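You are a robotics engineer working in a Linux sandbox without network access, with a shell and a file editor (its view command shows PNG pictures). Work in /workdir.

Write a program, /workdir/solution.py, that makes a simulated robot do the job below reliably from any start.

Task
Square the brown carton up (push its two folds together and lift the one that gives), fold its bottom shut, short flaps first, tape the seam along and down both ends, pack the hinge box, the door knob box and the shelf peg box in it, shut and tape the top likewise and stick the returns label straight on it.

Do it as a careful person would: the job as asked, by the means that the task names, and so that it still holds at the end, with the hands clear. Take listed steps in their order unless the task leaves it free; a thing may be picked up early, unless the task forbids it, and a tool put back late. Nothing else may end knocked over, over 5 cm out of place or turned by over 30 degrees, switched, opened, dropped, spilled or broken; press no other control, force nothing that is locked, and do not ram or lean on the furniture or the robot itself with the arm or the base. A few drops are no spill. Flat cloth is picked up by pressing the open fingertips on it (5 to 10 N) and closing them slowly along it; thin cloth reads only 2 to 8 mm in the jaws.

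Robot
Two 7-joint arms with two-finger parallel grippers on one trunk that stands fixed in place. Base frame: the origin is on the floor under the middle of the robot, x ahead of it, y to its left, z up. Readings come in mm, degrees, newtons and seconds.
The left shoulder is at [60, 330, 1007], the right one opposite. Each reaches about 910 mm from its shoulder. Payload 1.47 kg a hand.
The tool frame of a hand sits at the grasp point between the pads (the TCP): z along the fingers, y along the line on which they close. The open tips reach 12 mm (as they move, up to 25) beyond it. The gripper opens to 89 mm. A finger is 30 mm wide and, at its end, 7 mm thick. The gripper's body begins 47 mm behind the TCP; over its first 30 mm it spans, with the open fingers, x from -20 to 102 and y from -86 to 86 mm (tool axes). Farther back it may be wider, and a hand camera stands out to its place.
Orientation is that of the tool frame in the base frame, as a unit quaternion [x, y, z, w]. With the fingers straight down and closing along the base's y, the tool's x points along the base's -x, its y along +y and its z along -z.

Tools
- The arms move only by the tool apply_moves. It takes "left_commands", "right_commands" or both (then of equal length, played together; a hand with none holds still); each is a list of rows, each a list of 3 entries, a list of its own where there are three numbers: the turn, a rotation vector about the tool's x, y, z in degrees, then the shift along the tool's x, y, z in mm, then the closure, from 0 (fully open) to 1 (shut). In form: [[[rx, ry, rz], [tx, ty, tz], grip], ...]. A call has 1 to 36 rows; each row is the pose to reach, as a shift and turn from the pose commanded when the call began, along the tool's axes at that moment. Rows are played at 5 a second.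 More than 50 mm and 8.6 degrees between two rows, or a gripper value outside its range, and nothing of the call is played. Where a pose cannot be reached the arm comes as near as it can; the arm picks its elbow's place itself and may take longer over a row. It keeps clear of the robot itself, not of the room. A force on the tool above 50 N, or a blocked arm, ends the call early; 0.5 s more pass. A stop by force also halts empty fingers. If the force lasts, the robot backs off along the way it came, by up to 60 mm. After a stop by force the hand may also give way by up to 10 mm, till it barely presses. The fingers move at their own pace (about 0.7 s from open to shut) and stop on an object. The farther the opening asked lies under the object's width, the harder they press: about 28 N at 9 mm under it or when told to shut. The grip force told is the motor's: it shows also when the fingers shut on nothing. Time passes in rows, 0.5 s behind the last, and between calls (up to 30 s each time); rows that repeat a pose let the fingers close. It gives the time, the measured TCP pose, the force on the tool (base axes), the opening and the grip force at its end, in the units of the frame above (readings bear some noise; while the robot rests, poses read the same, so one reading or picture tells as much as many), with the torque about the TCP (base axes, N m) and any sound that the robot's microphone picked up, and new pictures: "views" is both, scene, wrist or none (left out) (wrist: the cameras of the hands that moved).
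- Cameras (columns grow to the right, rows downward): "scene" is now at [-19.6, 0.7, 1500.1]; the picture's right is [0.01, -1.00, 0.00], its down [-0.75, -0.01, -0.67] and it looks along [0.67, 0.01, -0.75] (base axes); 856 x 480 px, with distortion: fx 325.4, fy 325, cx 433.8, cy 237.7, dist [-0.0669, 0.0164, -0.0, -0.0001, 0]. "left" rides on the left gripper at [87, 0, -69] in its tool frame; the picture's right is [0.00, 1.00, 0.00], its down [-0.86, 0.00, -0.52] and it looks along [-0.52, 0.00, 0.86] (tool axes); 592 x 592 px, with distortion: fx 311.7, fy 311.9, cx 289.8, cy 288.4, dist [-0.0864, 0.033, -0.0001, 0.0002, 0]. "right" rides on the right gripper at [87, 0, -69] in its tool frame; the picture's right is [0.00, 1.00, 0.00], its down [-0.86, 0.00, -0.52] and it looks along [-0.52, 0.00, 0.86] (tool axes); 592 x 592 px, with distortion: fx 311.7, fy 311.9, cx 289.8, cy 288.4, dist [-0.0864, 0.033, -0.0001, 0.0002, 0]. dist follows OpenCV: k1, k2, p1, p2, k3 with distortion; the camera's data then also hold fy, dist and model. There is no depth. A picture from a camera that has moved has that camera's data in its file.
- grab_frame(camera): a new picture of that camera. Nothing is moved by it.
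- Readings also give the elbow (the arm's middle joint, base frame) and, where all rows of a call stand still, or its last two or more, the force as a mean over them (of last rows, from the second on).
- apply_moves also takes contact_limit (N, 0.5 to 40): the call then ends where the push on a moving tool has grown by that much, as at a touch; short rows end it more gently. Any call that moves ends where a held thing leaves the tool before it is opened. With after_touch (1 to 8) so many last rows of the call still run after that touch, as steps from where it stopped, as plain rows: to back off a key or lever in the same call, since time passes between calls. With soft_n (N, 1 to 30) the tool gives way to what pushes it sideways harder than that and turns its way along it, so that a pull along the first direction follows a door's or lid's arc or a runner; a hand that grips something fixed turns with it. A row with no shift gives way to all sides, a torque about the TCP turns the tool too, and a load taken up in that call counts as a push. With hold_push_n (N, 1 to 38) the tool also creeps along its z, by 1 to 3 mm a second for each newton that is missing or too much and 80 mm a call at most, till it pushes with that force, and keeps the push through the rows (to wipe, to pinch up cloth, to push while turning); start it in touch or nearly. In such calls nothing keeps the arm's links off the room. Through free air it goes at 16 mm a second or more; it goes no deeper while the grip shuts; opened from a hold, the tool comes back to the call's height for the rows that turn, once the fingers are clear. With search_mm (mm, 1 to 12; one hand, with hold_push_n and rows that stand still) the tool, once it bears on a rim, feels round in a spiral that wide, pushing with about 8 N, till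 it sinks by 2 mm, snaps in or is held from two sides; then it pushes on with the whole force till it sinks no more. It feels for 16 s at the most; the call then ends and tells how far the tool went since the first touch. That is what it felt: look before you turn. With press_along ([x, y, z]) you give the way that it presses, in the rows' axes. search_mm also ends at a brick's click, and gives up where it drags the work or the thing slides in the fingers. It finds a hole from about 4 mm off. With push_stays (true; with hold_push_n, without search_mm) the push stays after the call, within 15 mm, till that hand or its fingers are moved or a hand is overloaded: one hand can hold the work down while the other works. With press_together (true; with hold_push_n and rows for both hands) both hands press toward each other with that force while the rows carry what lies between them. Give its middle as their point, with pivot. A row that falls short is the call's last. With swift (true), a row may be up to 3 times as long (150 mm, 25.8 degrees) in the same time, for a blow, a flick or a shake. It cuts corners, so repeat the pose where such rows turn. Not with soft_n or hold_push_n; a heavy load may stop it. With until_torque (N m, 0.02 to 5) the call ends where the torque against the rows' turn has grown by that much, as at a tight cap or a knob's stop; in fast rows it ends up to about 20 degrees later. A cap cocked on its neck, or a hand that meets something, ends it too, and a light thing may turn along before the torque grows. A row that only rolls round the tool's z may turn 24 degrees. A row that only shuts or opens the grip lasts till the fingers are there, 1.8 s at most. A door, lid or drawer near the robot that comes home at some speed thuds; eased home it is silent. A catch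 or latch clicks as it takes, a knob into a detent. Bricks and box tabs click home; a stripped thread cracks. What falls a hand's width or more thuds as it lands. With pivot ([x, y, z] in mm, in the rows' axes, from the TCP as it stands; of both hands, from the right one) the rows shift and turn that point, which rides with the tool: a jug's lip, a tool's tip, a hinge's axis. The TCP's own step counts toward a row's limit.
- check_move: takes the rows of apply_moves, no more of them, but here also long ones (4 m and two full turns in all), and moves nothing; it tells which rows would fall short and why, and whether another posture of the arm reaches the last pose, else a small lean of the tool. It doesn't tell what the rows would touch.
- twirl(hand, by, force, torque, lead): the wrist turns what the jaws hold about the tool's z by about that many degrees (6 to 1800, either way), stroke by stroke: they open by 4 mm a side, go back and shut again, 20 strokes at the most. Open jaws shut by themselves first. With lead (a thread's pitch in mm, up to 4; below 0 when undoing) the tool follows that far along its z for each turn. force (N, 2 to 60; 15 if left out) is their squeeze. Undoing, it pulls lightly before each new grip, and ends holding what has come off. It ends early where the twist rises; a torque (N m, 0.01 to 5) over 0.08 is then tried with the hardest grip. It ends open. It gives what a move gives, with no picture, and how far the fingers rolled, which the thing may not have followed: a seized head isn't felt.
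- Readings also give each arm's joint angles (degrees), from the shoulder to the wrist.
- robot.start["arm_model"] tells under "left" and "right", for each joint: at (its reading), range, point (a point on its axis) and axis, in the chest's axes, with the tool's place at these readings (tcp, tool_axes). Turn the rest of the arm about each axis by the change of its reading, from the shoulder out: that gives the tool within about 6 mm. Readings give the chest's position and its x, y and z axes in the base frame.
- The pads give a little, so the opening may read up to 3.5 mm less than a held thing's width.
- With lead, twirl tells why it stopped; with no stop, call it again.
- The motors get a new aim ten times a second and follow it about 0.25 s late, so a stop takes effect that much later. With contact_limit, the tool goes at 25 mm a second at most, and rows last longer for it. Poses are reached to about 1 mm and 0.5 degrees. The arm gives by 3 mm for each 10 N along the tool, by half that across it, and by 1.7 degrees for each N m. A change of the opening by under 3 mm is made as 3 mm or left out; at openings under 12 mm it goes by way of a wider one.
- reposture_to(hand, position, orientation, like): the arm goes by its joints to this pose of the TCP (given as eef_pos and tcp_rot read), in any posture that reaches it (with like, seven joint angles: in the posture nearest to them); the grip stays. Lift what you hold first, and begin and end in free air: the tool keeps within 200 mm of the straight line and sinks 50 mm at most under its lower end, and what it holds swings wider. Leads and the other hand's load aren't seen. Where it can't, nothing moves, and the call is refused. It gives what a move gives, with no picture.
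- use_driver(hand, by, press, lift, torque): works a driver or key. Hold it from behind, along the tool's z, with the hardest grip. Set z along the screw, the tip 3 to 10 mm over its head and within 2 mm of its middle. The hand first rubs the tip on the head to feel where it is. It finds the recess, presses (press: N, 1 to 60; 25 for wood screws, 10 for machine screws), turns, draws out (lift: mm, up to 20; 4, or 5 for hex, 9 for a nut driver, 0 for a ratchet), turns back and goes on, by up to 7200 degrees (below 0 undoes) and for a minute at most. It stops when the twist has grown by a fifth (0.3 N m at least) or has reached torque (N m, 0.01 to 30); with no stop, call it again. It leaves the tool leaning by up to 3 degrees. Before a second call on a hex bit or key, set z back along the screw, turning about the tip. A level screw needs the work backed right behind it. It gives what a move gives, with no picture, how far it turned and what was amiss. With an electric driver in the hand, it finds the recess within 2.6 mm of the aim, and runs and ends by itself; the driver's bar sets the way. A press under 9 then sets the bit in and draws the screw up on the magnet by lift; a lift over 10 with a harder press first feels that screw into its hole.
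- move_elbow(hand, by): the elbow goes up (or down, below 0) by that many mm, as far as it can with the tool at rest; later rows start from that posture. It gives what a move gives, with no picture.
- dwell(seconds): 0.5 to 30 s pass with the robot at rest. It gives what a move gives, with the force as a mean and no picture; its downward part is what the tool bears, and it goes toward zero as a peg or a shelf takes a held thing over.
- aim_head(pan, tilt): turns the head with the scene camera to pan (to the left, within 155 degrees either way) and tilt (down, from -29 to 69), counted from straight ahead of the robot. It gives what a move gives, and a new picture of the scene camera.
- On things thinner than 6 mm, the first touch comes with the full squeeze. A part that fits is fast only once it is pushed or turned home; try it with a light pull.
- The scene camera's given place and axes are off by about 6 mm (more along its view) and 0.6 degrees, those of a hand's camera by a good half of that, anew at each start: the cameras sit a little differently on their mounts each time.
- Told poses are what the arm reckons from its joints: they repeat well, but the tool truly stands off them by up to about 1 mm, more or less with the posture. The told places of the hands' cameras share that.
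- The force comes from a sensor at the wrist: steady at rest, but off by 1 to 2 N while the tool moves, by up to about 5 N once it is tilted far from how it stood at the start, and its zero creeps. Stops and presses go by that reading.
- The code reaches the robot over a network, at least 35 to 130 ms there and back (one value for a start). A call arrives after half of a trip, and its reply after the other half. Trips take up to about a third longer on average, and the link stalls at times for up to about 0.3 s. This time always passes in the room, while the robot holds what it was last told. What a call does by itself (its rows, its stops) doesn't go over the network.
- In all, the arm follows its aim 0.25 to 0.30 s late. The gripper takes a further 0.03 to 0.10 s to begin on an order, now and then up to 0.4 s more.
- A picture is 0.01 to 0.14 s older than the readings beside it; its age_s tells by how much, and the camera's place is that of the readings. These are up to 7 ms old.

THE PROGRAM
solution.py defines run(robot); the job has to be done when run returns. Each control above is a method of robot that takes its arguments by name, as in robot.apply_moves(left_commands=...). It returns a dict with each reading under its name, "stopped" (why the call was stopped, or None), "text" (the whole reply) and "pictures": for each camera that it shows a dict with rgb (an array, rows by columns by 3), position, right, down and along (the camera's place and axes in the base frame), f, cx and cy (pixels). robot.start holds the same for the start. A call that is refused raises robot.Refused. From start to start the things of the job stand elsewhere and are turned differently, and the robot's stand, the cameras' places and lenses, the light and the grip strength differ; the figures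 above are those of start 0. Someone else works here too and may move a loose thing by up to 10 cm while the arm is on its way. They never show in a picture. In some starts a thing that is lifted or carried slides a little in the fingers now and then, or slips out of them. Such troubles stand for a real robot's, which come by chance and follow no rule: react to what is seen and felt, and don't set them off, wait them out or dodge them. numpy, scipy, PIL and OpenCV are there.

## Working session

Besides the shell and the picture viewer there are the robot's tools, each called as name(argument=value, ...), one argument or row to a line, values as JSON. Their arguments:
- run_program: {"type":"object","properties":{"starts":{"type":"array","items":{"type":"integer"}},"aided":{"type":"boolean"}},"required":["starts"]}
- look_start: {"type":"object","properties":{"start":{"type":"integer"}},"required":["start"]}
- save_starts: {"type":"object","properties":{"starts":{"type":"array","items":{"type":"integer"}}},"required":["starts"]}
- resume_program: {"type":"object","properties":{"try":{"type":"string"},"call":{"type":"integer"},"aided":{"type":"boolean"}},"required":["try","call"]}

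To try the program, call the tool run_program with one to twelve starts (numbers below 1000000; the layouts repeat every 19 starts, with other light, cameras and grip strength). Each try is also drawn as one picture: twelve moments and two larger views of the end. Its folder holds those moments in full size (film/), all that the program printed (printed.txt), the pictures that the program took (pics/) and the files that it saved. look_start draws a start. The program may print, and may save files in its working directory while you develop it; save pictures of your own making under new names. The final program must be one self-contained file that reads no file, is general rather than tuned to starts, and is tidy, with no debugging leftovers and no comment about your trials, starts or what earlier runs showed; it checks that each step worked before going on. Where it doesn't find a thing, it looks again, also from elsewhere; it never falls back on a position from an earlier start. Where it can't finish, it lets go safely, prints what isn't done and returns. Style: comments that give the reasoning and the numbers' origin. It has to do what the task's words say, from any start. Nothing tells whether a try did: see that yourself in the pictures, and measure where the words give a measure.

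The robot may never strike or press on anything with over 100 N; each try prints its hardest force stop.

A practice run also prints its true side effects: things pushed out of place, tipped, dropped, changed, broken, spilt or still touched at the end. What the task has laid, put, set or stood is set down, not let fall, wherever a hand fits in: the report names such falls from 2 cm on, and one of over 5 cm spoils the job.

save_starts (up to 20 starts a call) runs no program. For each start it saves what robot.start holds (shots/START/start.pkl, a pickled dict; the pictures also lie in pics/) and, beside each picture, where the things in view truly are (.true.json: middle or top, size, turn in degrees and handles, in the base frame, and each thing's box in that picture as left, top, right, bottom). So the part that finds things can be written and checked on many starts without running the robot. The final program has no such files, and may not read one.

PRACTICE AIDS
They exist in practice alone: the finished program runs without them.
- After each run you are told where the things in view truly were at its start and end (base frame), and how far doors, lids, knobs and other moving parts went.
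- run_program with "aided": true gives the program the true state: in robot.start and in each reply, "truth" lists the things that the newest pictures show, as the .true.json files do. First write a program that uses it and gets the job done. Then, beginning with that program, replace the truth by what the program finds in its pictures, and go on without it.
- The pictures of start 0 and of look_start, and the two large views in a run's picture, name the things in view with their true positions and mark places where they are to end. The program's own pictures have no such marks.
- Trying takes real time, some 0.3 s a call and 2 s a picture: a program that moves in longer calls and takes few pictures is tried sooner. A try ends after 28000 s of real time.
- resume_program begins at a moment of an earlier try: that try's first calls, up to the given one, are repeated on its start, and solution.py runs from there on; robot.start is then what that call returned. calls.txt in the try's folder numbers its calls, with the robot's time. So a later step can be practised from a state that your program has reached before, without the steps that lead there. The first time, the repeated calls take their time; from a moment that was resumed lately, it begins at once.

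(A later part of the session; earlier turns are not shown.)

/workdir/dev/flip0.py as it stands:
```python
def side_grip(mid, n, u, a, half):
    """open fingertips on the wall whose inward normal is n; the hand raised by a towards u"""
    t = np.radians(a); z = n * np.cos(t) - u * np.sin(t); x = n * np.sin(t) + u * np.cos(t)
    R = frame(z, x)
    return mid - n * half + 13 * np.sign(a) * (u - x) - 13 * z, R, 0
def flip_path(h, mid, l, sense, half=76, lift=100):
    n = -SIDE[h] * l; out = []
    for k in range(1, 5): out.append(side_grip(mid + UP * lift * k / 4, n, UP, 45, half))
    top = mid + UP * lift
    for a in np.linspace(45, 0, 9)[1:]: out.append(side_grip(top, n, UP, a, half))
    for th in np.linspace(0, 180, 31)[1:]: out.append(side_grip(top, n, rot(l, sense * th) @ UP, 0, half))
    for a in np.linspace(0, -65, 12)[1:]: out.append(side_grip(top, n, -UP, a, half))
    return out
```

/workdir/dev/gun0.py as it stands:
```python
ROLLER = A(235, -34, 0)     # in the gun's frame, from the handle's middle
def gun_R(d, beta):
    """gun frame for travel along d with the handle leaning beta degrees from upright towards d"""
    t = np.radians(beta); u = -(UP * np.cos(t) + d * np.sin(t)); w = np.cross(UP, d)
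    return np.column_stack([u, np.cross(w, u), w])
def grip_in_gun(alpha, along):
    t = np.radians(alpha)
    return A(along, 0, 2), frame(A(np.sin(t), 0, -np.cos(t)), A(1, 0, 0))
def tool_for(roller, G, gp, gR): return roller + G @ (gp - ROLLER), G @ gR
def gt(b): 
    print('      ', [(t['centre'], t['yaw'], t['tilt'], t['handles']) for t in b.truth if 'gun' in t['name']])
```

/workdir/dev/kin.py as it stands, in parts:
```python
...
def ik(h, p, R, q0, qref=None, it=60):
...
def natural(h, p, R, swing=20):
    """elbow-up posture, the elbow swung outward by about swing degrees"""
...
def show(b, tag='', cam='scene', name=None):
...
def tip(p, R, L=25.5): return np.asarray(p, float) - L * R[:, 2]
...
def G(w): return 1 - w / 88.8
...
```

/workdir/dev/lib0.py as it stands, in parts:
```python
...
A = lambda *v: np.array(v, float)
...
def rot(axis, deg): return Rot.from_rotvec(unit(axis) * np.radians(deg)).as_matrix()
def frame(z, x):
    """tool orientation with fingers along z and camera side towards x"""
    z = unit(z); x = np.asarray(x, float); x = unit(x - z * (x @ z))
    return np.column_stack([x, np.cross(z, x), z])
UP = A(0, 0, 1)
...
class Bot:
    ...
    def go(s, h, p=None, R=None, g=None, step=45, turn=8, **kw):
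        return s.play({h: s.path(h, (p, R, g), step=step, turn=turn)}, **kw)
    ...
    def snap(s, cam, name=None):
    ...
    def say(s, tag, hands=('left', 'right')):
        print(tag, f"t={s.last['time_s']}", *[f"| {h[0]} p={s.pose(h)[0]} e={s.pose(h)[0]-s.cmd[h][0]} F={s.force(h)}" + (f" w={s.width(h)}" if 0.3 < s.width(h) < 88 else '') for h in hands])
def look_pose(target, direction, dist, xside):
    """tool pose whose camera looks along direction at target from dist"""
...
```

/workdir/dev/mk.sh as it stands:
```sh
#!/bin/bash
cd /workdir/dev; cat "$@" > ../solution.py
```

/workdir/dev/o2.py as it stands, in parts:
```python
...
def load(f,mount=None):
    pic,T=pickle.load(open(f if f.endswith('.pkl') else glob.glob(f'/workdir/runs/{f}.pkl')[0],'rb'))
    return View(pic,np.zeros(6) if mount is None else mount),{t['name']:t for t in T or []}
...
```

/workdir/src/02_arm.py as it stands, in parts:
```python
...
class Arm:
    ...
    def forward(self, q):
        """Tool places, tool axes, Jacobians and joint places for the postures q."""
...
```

View /workdir/v/a.png

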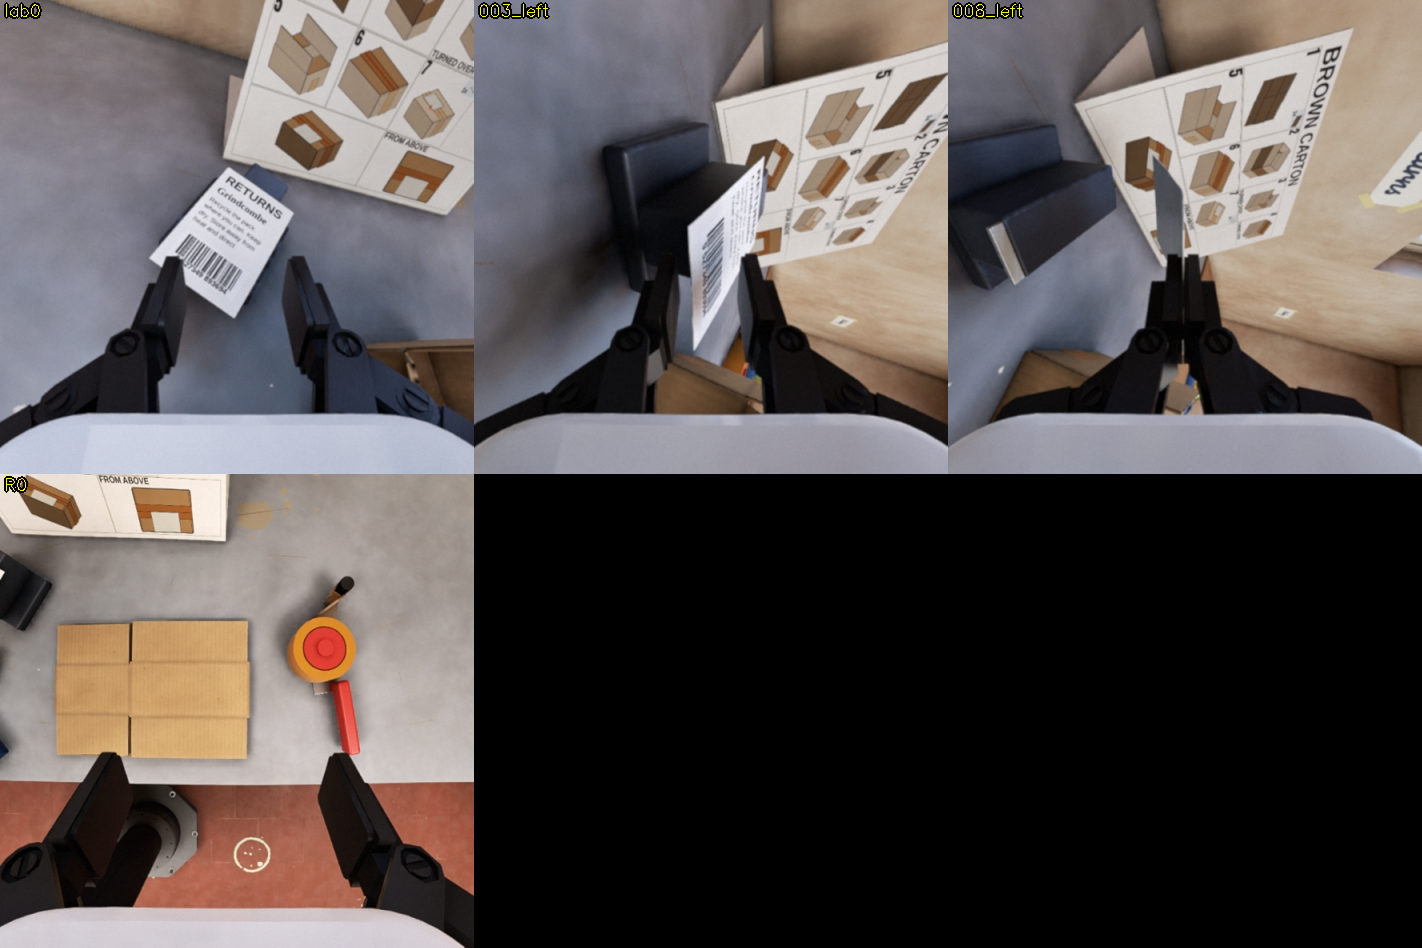

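```bash
cd /workdir; cat runs/*/log.txt runs/*/printed.txt 2>/dev/null | grep -a -o -E "(STOP|REFUSED|heard|SHORT).*" | cut -c1-130 | sed 's/[0-9.-]\+/N/g' | sort | uniq -c | sort -rn | head -20; cat runs/051_start0/log.txt | cut -c1-250 | tail -22; cat runs/052_start0/log.txt | cut -c1-250; python3 - <<'E'
import pickle
s=pickle.load(open('/workdir/shots/0/start.pkl','rb')); print([k for k in s]); print({k:v for k,v in s['pictures']['left'].items() if k!='rgb'})
E
```

```text
      9 STOPPED stopped in row N (right hand): the force on the tool changed by as much as was asked; the commanded pose now lies on the r
      9 REFUSED it found no way there; nothing moved
      7 STOP stopped in row N (right hand): the force on the tool changed by as much as was asked; the
      5 heard: rip
      3 heard: rip, rip
      3 STOP stopped in row N (left hand): the held thing left the tool; the commanded pose is now the 
      3 STOP stopped in row N (left hand): the force on the tool changed by as much as was asked; the 
      2 heard: snap
      2 STOP stopped in row N (right hand): the force on the tool passed its limit at N N (the reading
      2 STOP stopped in row N (right hand): the force on the tool changed by as much as was asked; the 
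      2 STOP stopped in row N (left hand): the force on the tool changed by as much as was asked; the c
      1 heard: snap, rip, rip
      1 heard: rip, snap, rip
      1 STOPPED stopped in row N (right hand): the force on the tool passed its limit at N N (the readings are from after the stop); the
      1 STOPPED stopped in row N (left hand): the force on the tool changed by as much as was asked; the commanded pose now lies on the ro
      1 STOPPED stopped (left hand): the force on the tool passed its limit at N N (the readings are from after the stop); the commanded
      1 STOP stopped in row N (left hand): the force on the tool passed its limit at N N (the readings
      1 STOP stopped in row N (left hand): the arm was blocked; the commanded pose is now the measured 
      1 SHORT right [N N N] N [N N   N N  N  N  N] time_s: N
      1 SHORT right [N  N  N] N [N  N  N  N  N N  N] time_s: N
s -114 F [0.4 0.  3.5] err [0.4 0.5 4.2] FL [-4.8  0.9 11.6] q [  8.9  16.1  68.  138.1  76.9 -62.6  76.5] 
edge F [ 0.   0.3 -4.2] err [0.7 1.6 0.1] FL [-4.9  1.2 11.8] q [ 20.7  26.2  61.7 136.8  73.3 -74.6  79.4] 
press F [-3.9  0.2 -3.5] err [-1.6  1.6  0.1] FL [-4.   0.8 11.5] q [ 18.8  26.   61.5 138.3  71.5 -72.5  81.5] heard: rip
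z -55 F [-3.9  0.2 -2.9] err [-1.7  1.7  0.6] FL [-3.3  0.7 11.2] q [ 23.3  33.3  55.8 139.2  65.3 -77.5  86.8] heard: rip, snap, rip
     [3] C [557, -184, 772] y144 t90; th=89; b:F90; t:L90 R90 F90 B90; gun [435, -2, 893] y-34 t90
off F [ 0.2  0.1 -4.2] err [1.4 1.3 0. ] FL [-3.5  0.6 11.3] q [ 30.1  34.1  53.2 136.9  68.6 -79.5  87. ] 
off F [-0.1  0.2 -4.3] err [ 1.7  1.6 -0.2] FL [-2.9  0.9 11.1] q [ 40.8  32.7  50.4 131.4  76.7 -79.9  85.1] 
     [4] C [557, -184, 772] y144 t90; th=89; b:F90; t:L90 R90 F90 B90; gun [374, 40, 909] y-34 t90
off F [-0.3  0.3 -4.2] err [1.  1.5 0.8] FL [-3.2  0.7 11.3] q [ 46.5  28.5  50.5 125.   85.  -79.7  78. ] heard: snap
     [5] C [557, -184, 772] y144 t90; th=89; b:F90; t:L90 R90 F90 B90; gun [345, 60, 949] y-34 t90
off F [-0.   0.2 -4.1] err [0.7 1.1 0.2] FL [-3.6  0.6 11.5] q [ 34.3  10.   57.4 117.7 102.3 -65.5  58.9] 
     [6] C [557, -184, 772] y144 t90; th=89; b:F90; t:L90 R90 F90 B90; gun [358, 51, 1038] y-34 t90
SHORT right [ -0.7   0.3 240.8] 0.6865368050969135 [ 106.6  -87.1  -56.2   86.8   87.5  -76.9 -175.3] time_s: 619.4
left_eef_pos: [555.0, 21.1, 957.9]
left_tcp_rot: [0.246, 0.897, -0.367, -0.018]
left_ft_force: [-1.1, 0.8, -0.2]
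left_moment: [-0.1, -0.12, 0.13]
left_width: 0.0
left_grasp_force: 22.4
left_joint angles: [-41.4, 66.3, 87.1, 98.9, -28.3, 60.5, -167.6]
left_elbow: [296.9, 469.2, 1122.1]

[ 21.3  -4.2  46.9 131.   98.8 -39.4  58.1]
[ 25.6  -0.5   3.6 105.2 174.8 -24.9 -33.8]
[150.8 -52.9 -92.6  63.1 122.6 -57.3 -25.2]
[ 106.3  -85.8  -56.5   86.8   88.2  -77.  -174.6]
SHORT right [ -3.3   1.4 247.4] 0.9854561817385392 [ 106.4  -85.7  -56.5   86.7   88.3  -77.  -174.6] time_s: 628.1
left_eef_pos: [555.1, 20.9, 957.6]
left_tcp_rot: [0.246, 0.897, -0.368, -0.019]
left_ft_force: [-0.9, 0.8, -0.1]
left_moment: [-0.09, -0.1, 0.11]
left_width: 0.0
left_grasp_force: 22.6
left_joint angles: [-41.4, 66.3, 87.1, 98.9, -28.3, 60.5, -167.6]
left_elbow: [297.0, 469.0, 1121.9]

['stopped', 'text', 'time_s', 'left_eef_pos', 'left_tcp_rot', 'left_ft_force', 'left_moment', 'left_width', 'left_grasp_force', 'left_joint angles', 'left_elbow', 'right_eef_pos', 'right_tcp_rot', 'right_ft_force', 'right_moment', 'right_width', 'right_grasp_force', 'right_joint angles', 'right_elbow', 'chest position', 'chest axes', 'head pan, tilt', 'pictures', 'arm_model']
{'position': array([ 359.9,  119.8, 1072.9]), 'right': array([-0.0018,  1.    ,  0.0014]), 'down': array([8.563e-01, 8.000e-04, 5.164e-01]), 'along': array([ 0.5164,  0.0021, -0.8563]), 'f': 311.7, 'cx': 289.8, 'cy': 288.4, 'fy': 311.9, 'dist': array([-0.0864,  0.033 , -0.0001,  0.0002,  0.    ]), 'model': 'radial', 'age_s': 0.041}
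```

```bash
cd /workdir; for r in 017 018 019 020 021 022 023 026 027; do echo "## $r"; cat runs/${r}_start0/log.txt | cut -c1-170 | head -14; done 2>/dev/null | head -70; ls runs/017_start0 runs/020_start0 | tr '\n' ' '
```

```text
## 017
[  34.6   46.    -6.3   74.6   12.6   56.8 -156.3] [-29.7  32.4  19.8  98.7  -3.1  52.1 -10.8]
STOP stopped in row 9 (left hand): the force on the tool changed by as much as was asked; the c
STOP stopped in row 8 (right hand): the force on the tool changed by as much as was asked; the 
STOP stopped in row 7 (right hand): the force on the tool changed by as much as was asked; the 
right in t=20.3 | l p=[629.2 -32.1 744.8] e=[ 0.7  2.  -0.3] F=[-0.4  1.3  0.2] | r p=[ 629.2 -419.9  754.5] e=[0. 0. 0.] F=[ 0.1 -0.7  0.1]
th 8 t=25.4 | l p=[635.1 -35.5 745.1] e=[ 5.9 16.6  0.2] F=[-2.7 20.2  6.3] | r p=[ 628.3 -417.1  772.5] e=[ -0.9 -18.7   2.3] F=[  0.2 -18.9   1.2]
     [1] C [633, -152, 722] y-91 t0; th=8.8; b:L0 R-0 F0 B0; t:L0 F0 B0; gun [662, -556, 749] y10 t0
th 50 t=36.2 | l p=[631.  -25.6 744.2] e=[ 1.8  4.7 -0.9] F=[ 0.1  3.3 -0.2] | r p=[ 629.  -369.2  860.9] e=[-0.2 -3.9  1.8] F=[ 0.2 -4.2  2.9]
     [2] C [630, -150, 722] y-90 t0; th=50.3; b:L0 R-0 F0 B0; t:L0 F0 B0
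th 96 t=46.3 | l p=[630.  -14.2 740.7] e=[ 0.8  2.1 -0.3] F=[-0.3  1.6 -0.1] | r p=[ 628.1 -267.3  883.1] e=[-1.1 -0.7  0.9] F=[ 0.3 -1.4  0.5]
     [3] C [629, -150, 723] y-90 t0; th=95.6; b:L0 R-0 B0; t:L0 R-0 F0 B0
rel t=49.4 | l p=[630.1 -14.2 741. ] e=[0.9 2.1 0. ] F=[-0.4  1.3  1. ] | r p=[ 628.5 -357.1  857.3] e=[-0.7 -0.5  0.1] F=[ 0.1 -0.5  0.6]
     [4] C [630, -147, 722] y-90 t0; th=57.5; b:L0 R-0 F0 B0; t:L0 F0 B0
rel t=51.8 | l p=[630.  -14.3 740.7] e=[ 0.8  2.  -0.3] F=[-0.6  0.6  0.1] | r p=[ 629.  -416.9  856.7] e=[-0.2 -0.3 -0.5] F=[ 0.1 -0.2 -0.1]
## 018
(array([  37.4,   71.7,   18.8,   97.9,   -1.5,  -78.2, -107.5]), np.float64(0.0033533991697970965))
[  -7.7   21.4   60.   131.1 -173.7   54.2   67.8]
at t=64.6 | l p=[ 510.5 -189.5  819.1] e=[0.5 0.5 0.1] F=[0.7 1.1 0.2] w=30.0
[  44.1   43.9    6.9  114.3 -175.7   68.3   83.7]
pinch t=66.7 | l p=[ 510.4 -189.5  819.1] e=[0.4 0.5 0.1] F=[0.5 1.2 0.3] w=3.6
     [2] C [629, -147, 722] y-90 t0; th=38.5; b:L0 R-0 F0 B0; t:L0 F0 B0
     [3] C [624, -157, 747] y-90 t13; th=44.6; b:L0 R-0 F0 B-1; t:L0 F2 B0
[  65.6   34.6  -18.2  109.4 -175.    41.9  107.1]
## 019
(array([  42.5,   71.6,   17.6,   96.2,    9.3,  -79.8, -108.5]), np.float64(0.0815976937214572))
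[  12.9   39.9   54.8  128.1   30.9  -57.6 -114.9]
at t=61.6 | l p=[ 507.3 -190.4  821.9] e=[-0.7 -0.4  0.9] F=[0.3 0.5 0. ] w=36.0
[  22.2   63.2   43.5  109.1   17.5  -59.9 -115.6]
pinch t=63.8 | l p=[ 508.  -189.9  842.1] e=[0.  0.1 1.1] F=[-0.4  0.5  0.2] w=3.6
     [2] C [611, -117, 764] y-90 t21; th=9.5; b:L0 R-0 F0 B-7; t:L-2 F2 B-0
     [3] C [592, -150, 818] y-90 t49; th=41.2; b:L0 R-0 F0 B-1; t:L-1 R1 F1 B-0
[  50.1   30.    -1.5   95.4   60.6    2.9 -114.7]
     [4] C [549, -152, 848] y-90 t88; th=41.3; b:L0 R-0 F0 B-1; t:L-1 F1 B-0
[ 37.7  56.1 -10.8  43.   45.9  64.5 -71.1]
down t=71.1 | l p=[ 649.8 -189.9  971.5] e=[-0.2  0.1  7.5] F=[-0.8  0.1  6.8] w=3.6
     [5] C [549, -150, 847] y-90 t90; th=40.6; b:L0 R-0 F0 B0; t:L-1 F2 B-0
[ -27.5    8.7   23.1  115.9   45.7   68.3 -116.7]
pinch t=79.7 | l p=[ 649.4 -190.2  971.3] e=[-0.6 -0.2  7.3] F=[-1.2  0.9  6.4] w=3.6 | r p=[ 546.9 -222.   964.3] e=[0.9 0.  0.3] F=[ 1.  -0.8  0.3] w=3.6
## 020
th 147 t=97.4 | l p=[645.7 -74.5 970.9] e=[ 1.1 -4.  -0.2] F=[  5.2 -10.3   1.3] w=4.8 | r p=[ 557.1 -332.7  964.2] e=[-2.5  7.7 -0.2] F=[-6.2  9.7  3.5] w=4.5
     [1] C [550, -262, 846] y-86 t90; th=135; b:L0 R-2 F2 B2; t:L-1 R1 F-0
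th 90 t=100.4 | l p=[ 665.5 -131.5  971. ] e=[ 0.4  1.9 -0.1] F=[-0.9  1.1  4.2] w=3.6 | r p=[ 511.9 -278.1  964.3] e=[ 0.1 -0.6 -0.1] F=[0.2 0.4 0.2] w=3.6
     [2] C [511, -207, 847] y-90 t90; th=90.7; b:L0 R-2 F0 B-0; t:R0 F1 B0
     [3] C [511, -199, 847] y-90 t90; th=87.4; b:L0 R-2 F0 B-0; t:L-1 F1 B0
spun t=116.2 | l p=[514.7 -73.8 971.5] e=[ 0.3 -0.9  0.4] F=[0.3 0.1 2.4] w=3.6 | r p=[ 501.  -449.7 1050.6] e=[1.  0.3 0.6] F=[0.4 0.3 0.1] w=39.9
     [4] C [572, -227, 847] y0 t90; th=83.6; b:L0 R-2 F0 B0; t:L-1 F1 B0
(array([ 572., -150.,  891.]), 0.0) [117.4  39.9 -78.5 114.9  19.1  28.5  37.2]
[-37.9 -25.7  42.9 123.3  34.4  78.   84.2]
phi 45 t=122.9 | l p=[514.9 -73.7 971.5] e=[ 0.5 -0.8  0.4] F=[ 1.9 -0.2  2.8] w=3.6 | r p=[ 498.2 -172.6  960.9] e=[-0.7 -0.3  0. ] F=[-1.   0.   0.9]
     [5] C [637, -220, 847] y0 t90; th=108.2; b:L6 R-2 F0 B0; t:L-1 R0 F1 B0
phi 90 t=125.1 | l p=[516.8 -70.8 971.4] e=[2.4 2.1 0.3] F=[7.3 0.7 0.9] w=3.6 | r p=[ 523.6 -169.7  938.4] e=[ 0.6  2.6 18. ] F=[-20.3  -1.8  40.1]
     [6] C [672, -202, 846] y0 t90; th=122.4; b:L6 R-1 F0 B-1; t:L-1 R0 F-2 B1
STOP stopped in row 2 (right hand): the force on the tool passed its limit at 66 N (the reading
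## 021
     [1] C [511, -199, 846] y-90 t90; th=87.3; b:L0 R-2 F0 B-0; t:L-1 F1 B0
[ 588. -199.  891.] -90.0
[ 57.9  32.2 -41.6  73.1  40.4  76.6 104.2] [-23.1  12.1  13.4  92.5  17.3  79.7  76.5]
phi 10 t=119.8 | l p=[587.5 -75.6 973.6] e=[-0.5 -0.7 -1.8] F=[-0.8  3.2 -0.3] | r p=[ 587.4 -325.5  975.7] e=[-0.6 -2.4  0.3] F=[ 0.6 -2.9  0.3]
     [2] C [511, -197, 848] y-91 t90; th=87.2; b:L10 R10 F0 B-0; t:L-1 R0 F1
phi 30 t=121.5 | l p=[588.  -97.9 971. ] e=[ 0.  -0.6 -0.6] F=[-0.8  3.9  0.4] | r p=[ 588.2 -304.3  972.5] e=[ 0.2 -3.6  0.9] F=[ 0.4 -4.   0.4]
     [3] C [512, -198, 846] y-90 t90; th=88.4; b:L29 R28 F0 B-0; t:L-1 R0 F1
phi 60 t=123.8 | l p=[ 587.7 -126.2  950. ] e=[-0.3 -1.6  0.4] F=[-0.6  2.9  2.4] | r p=[ 587.8 -275.2  951.9] e=[-0.2 -1.8  2.3] F=[ 0.7 -1.9  2.3]
     [4] C [512, -198, 846] y-90 t90; th=88.4; b:L58 R58 F0 B-0; t:L-1 R0 F2
phi 90 t=125.7 | l p=[ 587.8 -136.6  925.8] e=[-0.2 -2.3  1.4] F=[-1.3  1.7  3.8] | r p=[ 588.1 -265.2  927.6] e=[ 0.1 -1.5  3.2] F=[ 1.8 -1.1  4.4]
     [5] C [512, -198, 846] y-90 t90; th=88.5; b:L85 R85 F0 B-0; t:L-1 R0 F1
phi 115 t=127.5 | l p=[ 587.9 -137.3  906.4] e=[-0.1 -3.5  2. ] F=[ 1.2 -1.   4.3] | r p=[ 587.7 -264.2  906.9] e=[-0.3  0.   2.5] F=[-0.2 -0.5  4.4]
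     [6] C [511, -198, 846] y-90 t90; th=88.5; b:L111 R112 F0 B-0; t:L-1 R0 F2
phi 135 t=129.3 | l p=[ 587.5 -132.3  889.5] e=[-0.5 -4.7  1.4] F=[ 0.1 -1.1  3.6] | r p=[ 587.5 -269.1  889.7] e=[-0.5  1.3  1.6] F=[0.7 0.9 3.4]
## 022
runs/017_start0: 001_scene.pkl 001_scene.png 002_scene.pkl 002_scene.png 003_scene.pkl 003_scene.png 004_scene.pkl 004_scene.png 005_scene.pkl 005_scene.png 006_scene.pkl 006_scene.png calls.txt film film.png log.txt pics printed.txt solution.py  runs/020_start0: 001_scene.pkl 001_scene.png 002_scene.pkl 002_scene.png 003_scene.pkl 003_scene.png 004_scene.pkl 004_scene.png 005_scene.pkl 005_scene.png 006_scene.pkl 006_scene.png 007_scene.pkl 007_scene.png 008_scene.pkl 008_scene.png 009_scene.pkl 009_scene.png 010_scene.pkl 010_scene.png 011_scene.pkl 011_scene.png 012_scene.pkl 012_scene.png calls.txt film film.png log.txt pics printed.txt solution.py 
```

```bash
cd /workdir; grep -a -h "STOPPED" runs/*/log.txt runs/*/printed.txt | cut -c1-330 | sed 's/[0-9]\+/N/g' | sort -u | head -5; cat > dev/e32.py <<'E'
def label_R(u, pitch, side=1):
    t = np.radians(pitch); return frame(u * np.cos(t) - UP * np.sin(t), side * np.cross(UP, u))
def run(robot):
    b = Bot(robot); b.grip['left'] = 1; X = A(1, 0, 0)
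    c, yaw = A(601.1, -120.2, 825), -35
    e = rot(UP, yaw) @ X; l = np.cross(UP, e); d = -e
    Gm = rot(UP, 10); H = A(573, -589, 749)
    gp, gR = A(35.3, -1.5, .1), grip_in_gun(47, 35)[1]
    p, R = H + Gm @ gp, Gm @ gR
    b.go('left', A(480, 250, 1050))
    b.go('right', A(420, -300, 1200), step=25); print(b.q('right'))
    top = A(500, -560, 1200)
    q, err = ik('right', top, R, A(-25, 38, -8, 112, 105, 33, -135)); print(q, err)
    b.repost('right', top, R, q); print(b.q('right'))
    b.go('right', p + A(0, 0, 200)); b.go('right', p + A(0, 0, 30), step=25); b.go('right', p - A(0, 0, 5), step=3, contact_limit=3); print(b.last['stopped'])
    b.go('right', g=.4); b.go('right', p + A(0, 0, 280), g=.4); show(b)
    p, R = look_pose(c + 112 * e - UP * 40, -e * .5 + .9 * l - .7 * UP, 200, UP); print(natural('right', p, R))
    b.repost('right', p + UP * 150, R); b.go('right', p, g=0); b.snap('right', 'far'); b.go('right', p + UP * 150 + A(-100, -100, 0))
    p, R = look_pose(c - 112 * e - UP * 30, e - .9 * UP, 200, UP); print(natural('left', p, R)); b.repost('left', p + UP * 150, R); b.go('left', p, g=0); b.snap('left', 'near'); b.go('left', p + UP * 150 + A(50, 150, 0))
    c2 = A(791, 58, 795); u = rot(UP, -121 + 90) @ X
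    R = label_R(u, 25); p = tip(c2 - 43 * u, R)
    b.go('left', g=G(30)); b.repost('left', p - 60 * u + UP * 250, R); b.go('left', p - 60 * u + UP * 15)
    b.go('left', p - 25 * u, step=15); b.go('left', p, step=8); b.go('left', g=1); b.say('shut', ['left'])
    for s, z in ((0, 10), (8, 30), (25, 60), (30, 100), (0, 160)):
        b.go('left', tip(c2 + (s - 43) * u + UP * z, R), R, step=10)
    R = label_R(e, 45); b.go('left', tip(c + 34 * l - 12 * e + UP * 110, R), R); b.snap('scene', 'held'); print([t for t in b.truth if 'returns' in t['name']])
    p, R = look_pose(c + 34 * l + UP * 20, l - .55 * UP, 260, UP); print(natural('right', p, R)); b.repost('right', p + UP * 150, R); b.go('right', p); b.snap('right', 'side'); print([t for t in b.truth if 'returns' in t['name']])
E
cd dev; ./mk.sh lib0.py kin.py gun0.py flip0.py e32.py
```

```text
STOPPED stopped (left hand): the force on the tool passed its limit at N N (the readings are from after the stop); the commanded pose is now the measured one
STOPPED stopped in row N (left hand): the force on the tool changed by as much as was asked; the commanded pose now lies on the row's line, as far along as the tool got
STOPPED stopped in row N (right hand): the force on the tool changed by as much as was asked; the commanded pose now lies on the row's line, as far along as the tool got
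STOPPED stopped in row N (right hand): the force on the tool passed its limit at N N (the readings are from after the stop); the commanded pose is now the measured one
```

resume_program(
  try="051_start0",
  call=435,
  aided=true,
)

```text
start 0: the program crashed; ended at 619 s after 3 calls; force stops 0; side effects: returns gun is still touched; picture: runs/053_start0/film.png
truly, at the start (base frame, mm): brown carton middle [629.0, -155.0, 722.0], turned -90.0 degrees; hinge box middle [530.0, 106.0, 738.0], turned -142.0 degrees; brown carton inside top [584.0, -155.0, 798.0], turned -90.0 degrees; door knob box middle [532.0, 223.0, 739.0], turned 119.0 degrees; shelf peg box middle [667.0, 103.0, 735.0], turned 161.0 degrees; returns label middle [791.0, 58.0, 795.0], turned -121.0 degrees; brown carton back bottom flap middle [539.0, -305.0, 731.0], turned to 0.0 degrees (shut 90.0, open 0.0); brown carton front bottom flap middle [540.0, -155.0, 722.0], turned to 0.0 degrees (shut 90.0, open 0.0); brown carton left bottom flap middle [544.0, -120.0, 728.0], turned to 0.0 degrees (shut 90.0, open 0.0); brown carton back wall middle [628.0, -305.0, 731.0], turned to 178.0 degrees (shut 90.0, open 0.0); brown carton left wall middle [629.0, -120.0, 728.0], turned to 2.0 degrees (shut 90.0, open 0.0)
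truly, at the end (base frame, mm): brown carton middle [557.0, -184.0, 772.0], turned 144.0 degrees; returns label middle [791.0, 58.0, 795.0], turned -121.0 degrees; red tape gun middle [464.0, -331.0, 1168.0], turned -34.0 degrees; brown carton right top flap middle [541.0, -78.0, 819.0], turned to 90.0 degrees (shut 90.0, open 0.0); brown carton right wall middle [510.0, -56.0, 772.0], turned to 89.0 degrees (shut 90.0, open 0.0); brown carton back top flap middle [622.0, -89.0, 823.0], turned to 90.3 degrees (shut 90.0, open 0.0); brown carton front top flap middle [579.0, -153.0, 823.0], turned to 90.3 degrees (shut 90.0, open 0.0); brown carton back wall middle [645.0, -58.0, 772.0], turned to 91.0 degrees (shut 90.0, open 0.0)
truly, parts that move: brown carton back bottom flap turns from 90 (shut) to 0 (open) degrees: 0 at the start, 0 to 0 on the way, 0 at the end; brown carton front bottom flap turns from 90 (shut) to 0 (open) degrees: 0 at the start, 0 to 0 on the way, 0 at the end; brown carton left bottom flap turns from 90 (shut) to 0 (open) degrees: 0 at the start, 0 to 0 on the way, 0 at the end; brown carton back wall turns from 90 (shut) to 0 (open) degrees: 178 at the start, 91 to 178 on the way, 91 at the end; brown carton left wall turns from 90 (shut) to 0 (open) degrees: 2 at the start, 2 to 2 on the way, 2 at the end; brown carton right top flap turns from 90 (shut) to 0 (open) degrees: 90 at the start, 90 to 90 on the way, 90 at the end; brown carton back top flap turns from 90 (shut) to 0 (open) degrees: 90.3 at the start, 90.3 to 90.3 on the way, 90.3 at the end; brown carton right wall turns from 90 (shut) to 0 (open) degrees: 89 at the start, 89 to 89 on the way, 89 at the end
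Traceback (most recent call last):
  File "solution.py", line 222, in run
    b.repost('right', top, R, q); print(b.q('right'))
    ~~~~~~~~^^^^^^^^^^^^^^^^^^^^
  File "solution.py", line 134, in _repost
    s.last = s.r.reposture_to(hand=h, position=[float(v) for v in p], orientation=Rot.from_matrix(R).as_quat().tolist(), like=[float(v) for v in like])
             ~~~~~~~~~~~~~~~~^^^^^^^^^^^^^^^^^^^^^^^^^^^^^^^^^^^^^^^^^^^^^^^^^^^^^^^^^^^^^^^^^^^^^^^^^^^^^^^^^^^^^^^^^^^^^^^^^^^^^^^^^^^^^^^^^^^^^^^^^^
Refused: it found no way there; nothing moved
```

```bash
cd /workdir; dev/L; grep -a -B6 "REFUSED" runs/*/log.txt runs/*/printed.txt | cut -c1-200 | tail -40
```

```text
runs/053_start0
[ 58.8 -49.  -22.7 123.4 137.4 -48.6 -26.9]
[-26.  -19.7 -11.7 115.3  36.4  55.3 -61.6] 0.0006234144508864448
REFUSED it found no way there; nothing moved
runs/037_start0/log.txt:REFUSED it found no way there; nothing moved
--
runs/047_start0/log.txt-[796.3 176.8 846.2] (array([-12.7,  81.7,  47.4,  26.9,   2.3,  86.1,  80.2]), np.float64(62.488828104009315))
runs/047_start0/log.txt-IK residual left 87.09330300307253
runs/047_start0/log.txt:REFUSED it found no way there; nothing moved
--
runs/050_start0/log.txt-press F [ 4.1  0.4 -4.2] err [ 3.9 -1.   1.6] FL [-1.8  2.3  6.5] q [-32.2  22.9  45.2 109.7  28.9  20.2 102.7] heard: rip
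runs/050_start0/log.txt-z 0 F [ 4.4  0.  -4.4] err [ 3.8 -1.4  0.8] FL [-2.2  2.4  6.8] q [-32.2  18.   44.1 106.1  28.6  27.5 106.5] heard: snap, rip, rip
runs/050_start0/log.txt-edge F [ 2.9  0.2 -0.3] err [ 3.7 -0.4  3.1] FL [-1.6  2.3  6.3] q [-33.2  11.   47.8 114.7  34.   18.8 101. ] heard: rip
runs/050_start0/log.txt-s 50 F [1.3 0.1 6.4] err [2.6 1.3 9. ] FL [-1.6  0.5  3.5] q [-29.6  -4.7  55.  129.5  55.5   6.2  88.8] heard: rip
runs/050_start0/log.txt-     [3] C [557, -184, 772] y144 t90; th=89; b:L90 R90; t:L90 R90 F90 B90; gun [634, -143, 985] y-35 t90
runs/050_start0/log.txt-IK residual left 47.54074638384995
runs/050_start0/log.txt:REFUSED it found no way there; nothing moved
--
runs/053_start0/log.txt-[ 58.8 -49.  -22.7 123.4 137.4 -48.6 -26.9]
runs/053_start0/log.txt-[-26.  -19.7 -11.7 115.3  36.4  55.3 -61.6] 0.0006234144508864448
runs/053_start0/log.txt:REFUSED it found no way there; nothing moved
--
runs/004_start0/printed.txt-head pan, tilt: [0.5, 48.3]
runs/004_start0/printed.txt-gun_top [ 651.6 -550.   834.8] (array([-48.6,  30.5,  27.9, 116.5,   1.6,   7.7, -29.1]), np.float64(0.00047924839806076235))
runs/004_start0/printed.txt-gun_top t=7.7 | r p=[ 651.3 -550.3  834.9] e=[-0.3 -0.3  0.1] a=0.3 F=[0.1 0.  0.6] w=88.8
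runs/004_start0/printed.txt-[-47.2  30.1  26.7 116.3   5.6   8.2 -32.6]
runs/004_start0/printed.txt-gun_top2 [ 750.  -573.4  814.8] (array([ -31.9,   80.9,   23.4,   17.3,    3.1,   95.4, -114.3]), np.float64(70.81600292501842))
runs/004_start0/printed.txt-IK residual right 77.72787516702702
runs/004_start0/printed.txt:REFUSED it found no way there; nothing moved
--
runs/004_start0/printed.txt-[-36.3  47.3  19.   88.8  -0.7  17.  -26.2]
runs/004_start0/printed.txt-gun_l [ 720.  -453.1  784.5] (array([  7.1,  75.1,   7.1,  53.8, -81.4,  94.4, 130.5]), np.float64(0.003016103613415108))
runs/004_start0/printed.txt-gun_l t=17.7 | r p=[ 719.6 -453.   785. ] e=[-0.4  0.1  0.5] a=0.0 F=[0.2 0.1 0.1] w=88.8
runs/004_start0/printed.txt-[  9.1  74.7   2.7  54.1 -77.5  92.5 130.3]
runs/004_start0/printed.txt-gun_r [ 700.9 -645.4  783.6] (array([ -58.1,   96.3,   64.3,   27.6,    0.5,  102.6, -111.3]), np.float64(127.62106241958591))
runs/004_start0/printed.txt-IK residual right 113.13356828618254
runs/004_start0/printed.txt:REFUSED it found no way there; nothing moved
runs/004_start0/printed.txt-STOPPED stopped in row 5 (right hand): the force on the tool passed its limit at 107 N (the readings are from after the stop); the commanded pose is now the measured one
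runs/004_start0/printed.txt-gun_r t=21.9 | r p=[ 708.6 -616.4  809.2] e=[0. 0. 0.] a=0.0 F=[ 0.3 -0.6  1.1] w=88.8
runs/004_start0/printed.txt-[ -5.1  65.2  -0.5  67.1 -84.5  77.8 132.4]
runs/004_start0/printed.txt-cart_f [ 406.1 -230.   760.5] (array([ 69.8,  77.4, -16.4, 155.1,  54.5, -93. ,  52.2]), np.float64(0.11633674211793647))
runs/004_start0/printed.txt:REFUSED it found no way there; nothing moved
--
runs/005_start0/printed.txt:REFUSED it found no way there; nothing moved
```

```bash
cd /workdir; cat > /tmp/a.py <<'E'
exec(open('/workdir/dev/o2.py').read())
a=ARM['right']
q0=vec(58.8,-49,-22.7,123.4,137.4,-48.6,-26.9); q1=vec(-26,-19.7,-11.7,115.3,36.4,55.3,-61.6)
q=np.linspace(q0,q1,9); p,R,J,P=a.forward(q)
for i in range(9): print(p[i],R[i][:,2].round(2),P[i,3])
E
python3 /tmp/a.py; cat runs/037_start0/log.txt | tail -8 | cut -c1-200; grep -n repost runs/037_start0/solution.py | tail -3
```

```text
[ 419.  -299.9 1199. ] [ 0.8  0.3 -0.5] [ -20.9 -502.5 1235.7]
[ 472.3 -351.8 1257.8] [ 0.9  0.1 -0.3] [ -41.9 -472.5 1247.7]
[ 503.3 -395.1 1317. ] [ 1.   0.  -0.1] [ -54.4 -440.6 1258.6]
[ 521.2 -423.1 1363.3] [1. 0. 0.] [ -58.4 -409.1 1268.4]
[ 534.7 -439.2 1385.2] [1.  0.1 0.1] [ -54.6 -379.9 1277.1]
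[ 546.6 -453.4 1376.4] [ 1.   0.1 -0. ] [ -44.2 -355.  1284.7]
[ 551.9 -476.  1337.1] [ 1.   0.2 -0.2] [ -28.8 -335.8 1291.1]
[ 540.1 -512.5 1274.1] [ 0.9  0.2 -0.4] [ -10.  -323.1 1296.2]
[ 500.2 -559.7 1199.4] [ 0.7  0.1 -0.7] [   9.9 -317.5 1300.1]
chest axes: [[1.0, 0.0, 0.0002], [0.0, 1.0, 0.0], [-0.0002, 0.0, 1.0]]
head pan, tilt: [0.5, 48.3]
a t=304.1 | l p=[574.2 -27.4 919.1] e=[0. 0. 0.] F=[-0.9  1.  14.6] | r p=[ 418.5   -2.7 1027.4] e=[ 0.5  0.5 -0.1] F=[ 0.   0.3 -3.7] w=21.9
b t=306.4 | l p=[574.2 -27.4 919.1] e=[0. 0. 0.] F=[-1.5  1.5 15.1] | r p=[ 418.2   -2.6 1157.7] e=[0.2 0.6 0.2] F=[ 0.   0.6 -3.8] w=21.9
c t=310.6 | l p=[574.2 -27.4 919.1] e=[0. 0. 0.] F=[-1.7  1.8 15.2] | r p=[ 559.7 -480.1 1169.4] e=[-0.3 -0.1 -0.6] F=[ 0.2  0.6 -3.8] w=21.9
     [4] C [557, -189, 846] y-34 t90; th=87.4; b:L97 F90 B90; t:L-1 F1 B0; gun [586, -498, 1115] y-34 t90
IK residual left 68.76435903881722
REFUSED it found no way there; nothing moved
140:Bot.repost = _repost
204:    b.repost('left', p + UP * 120, R); b.go('left', p); b.snap('left')
207:    b.repost('left', p + UP * 50, R); b.snap('left')
```

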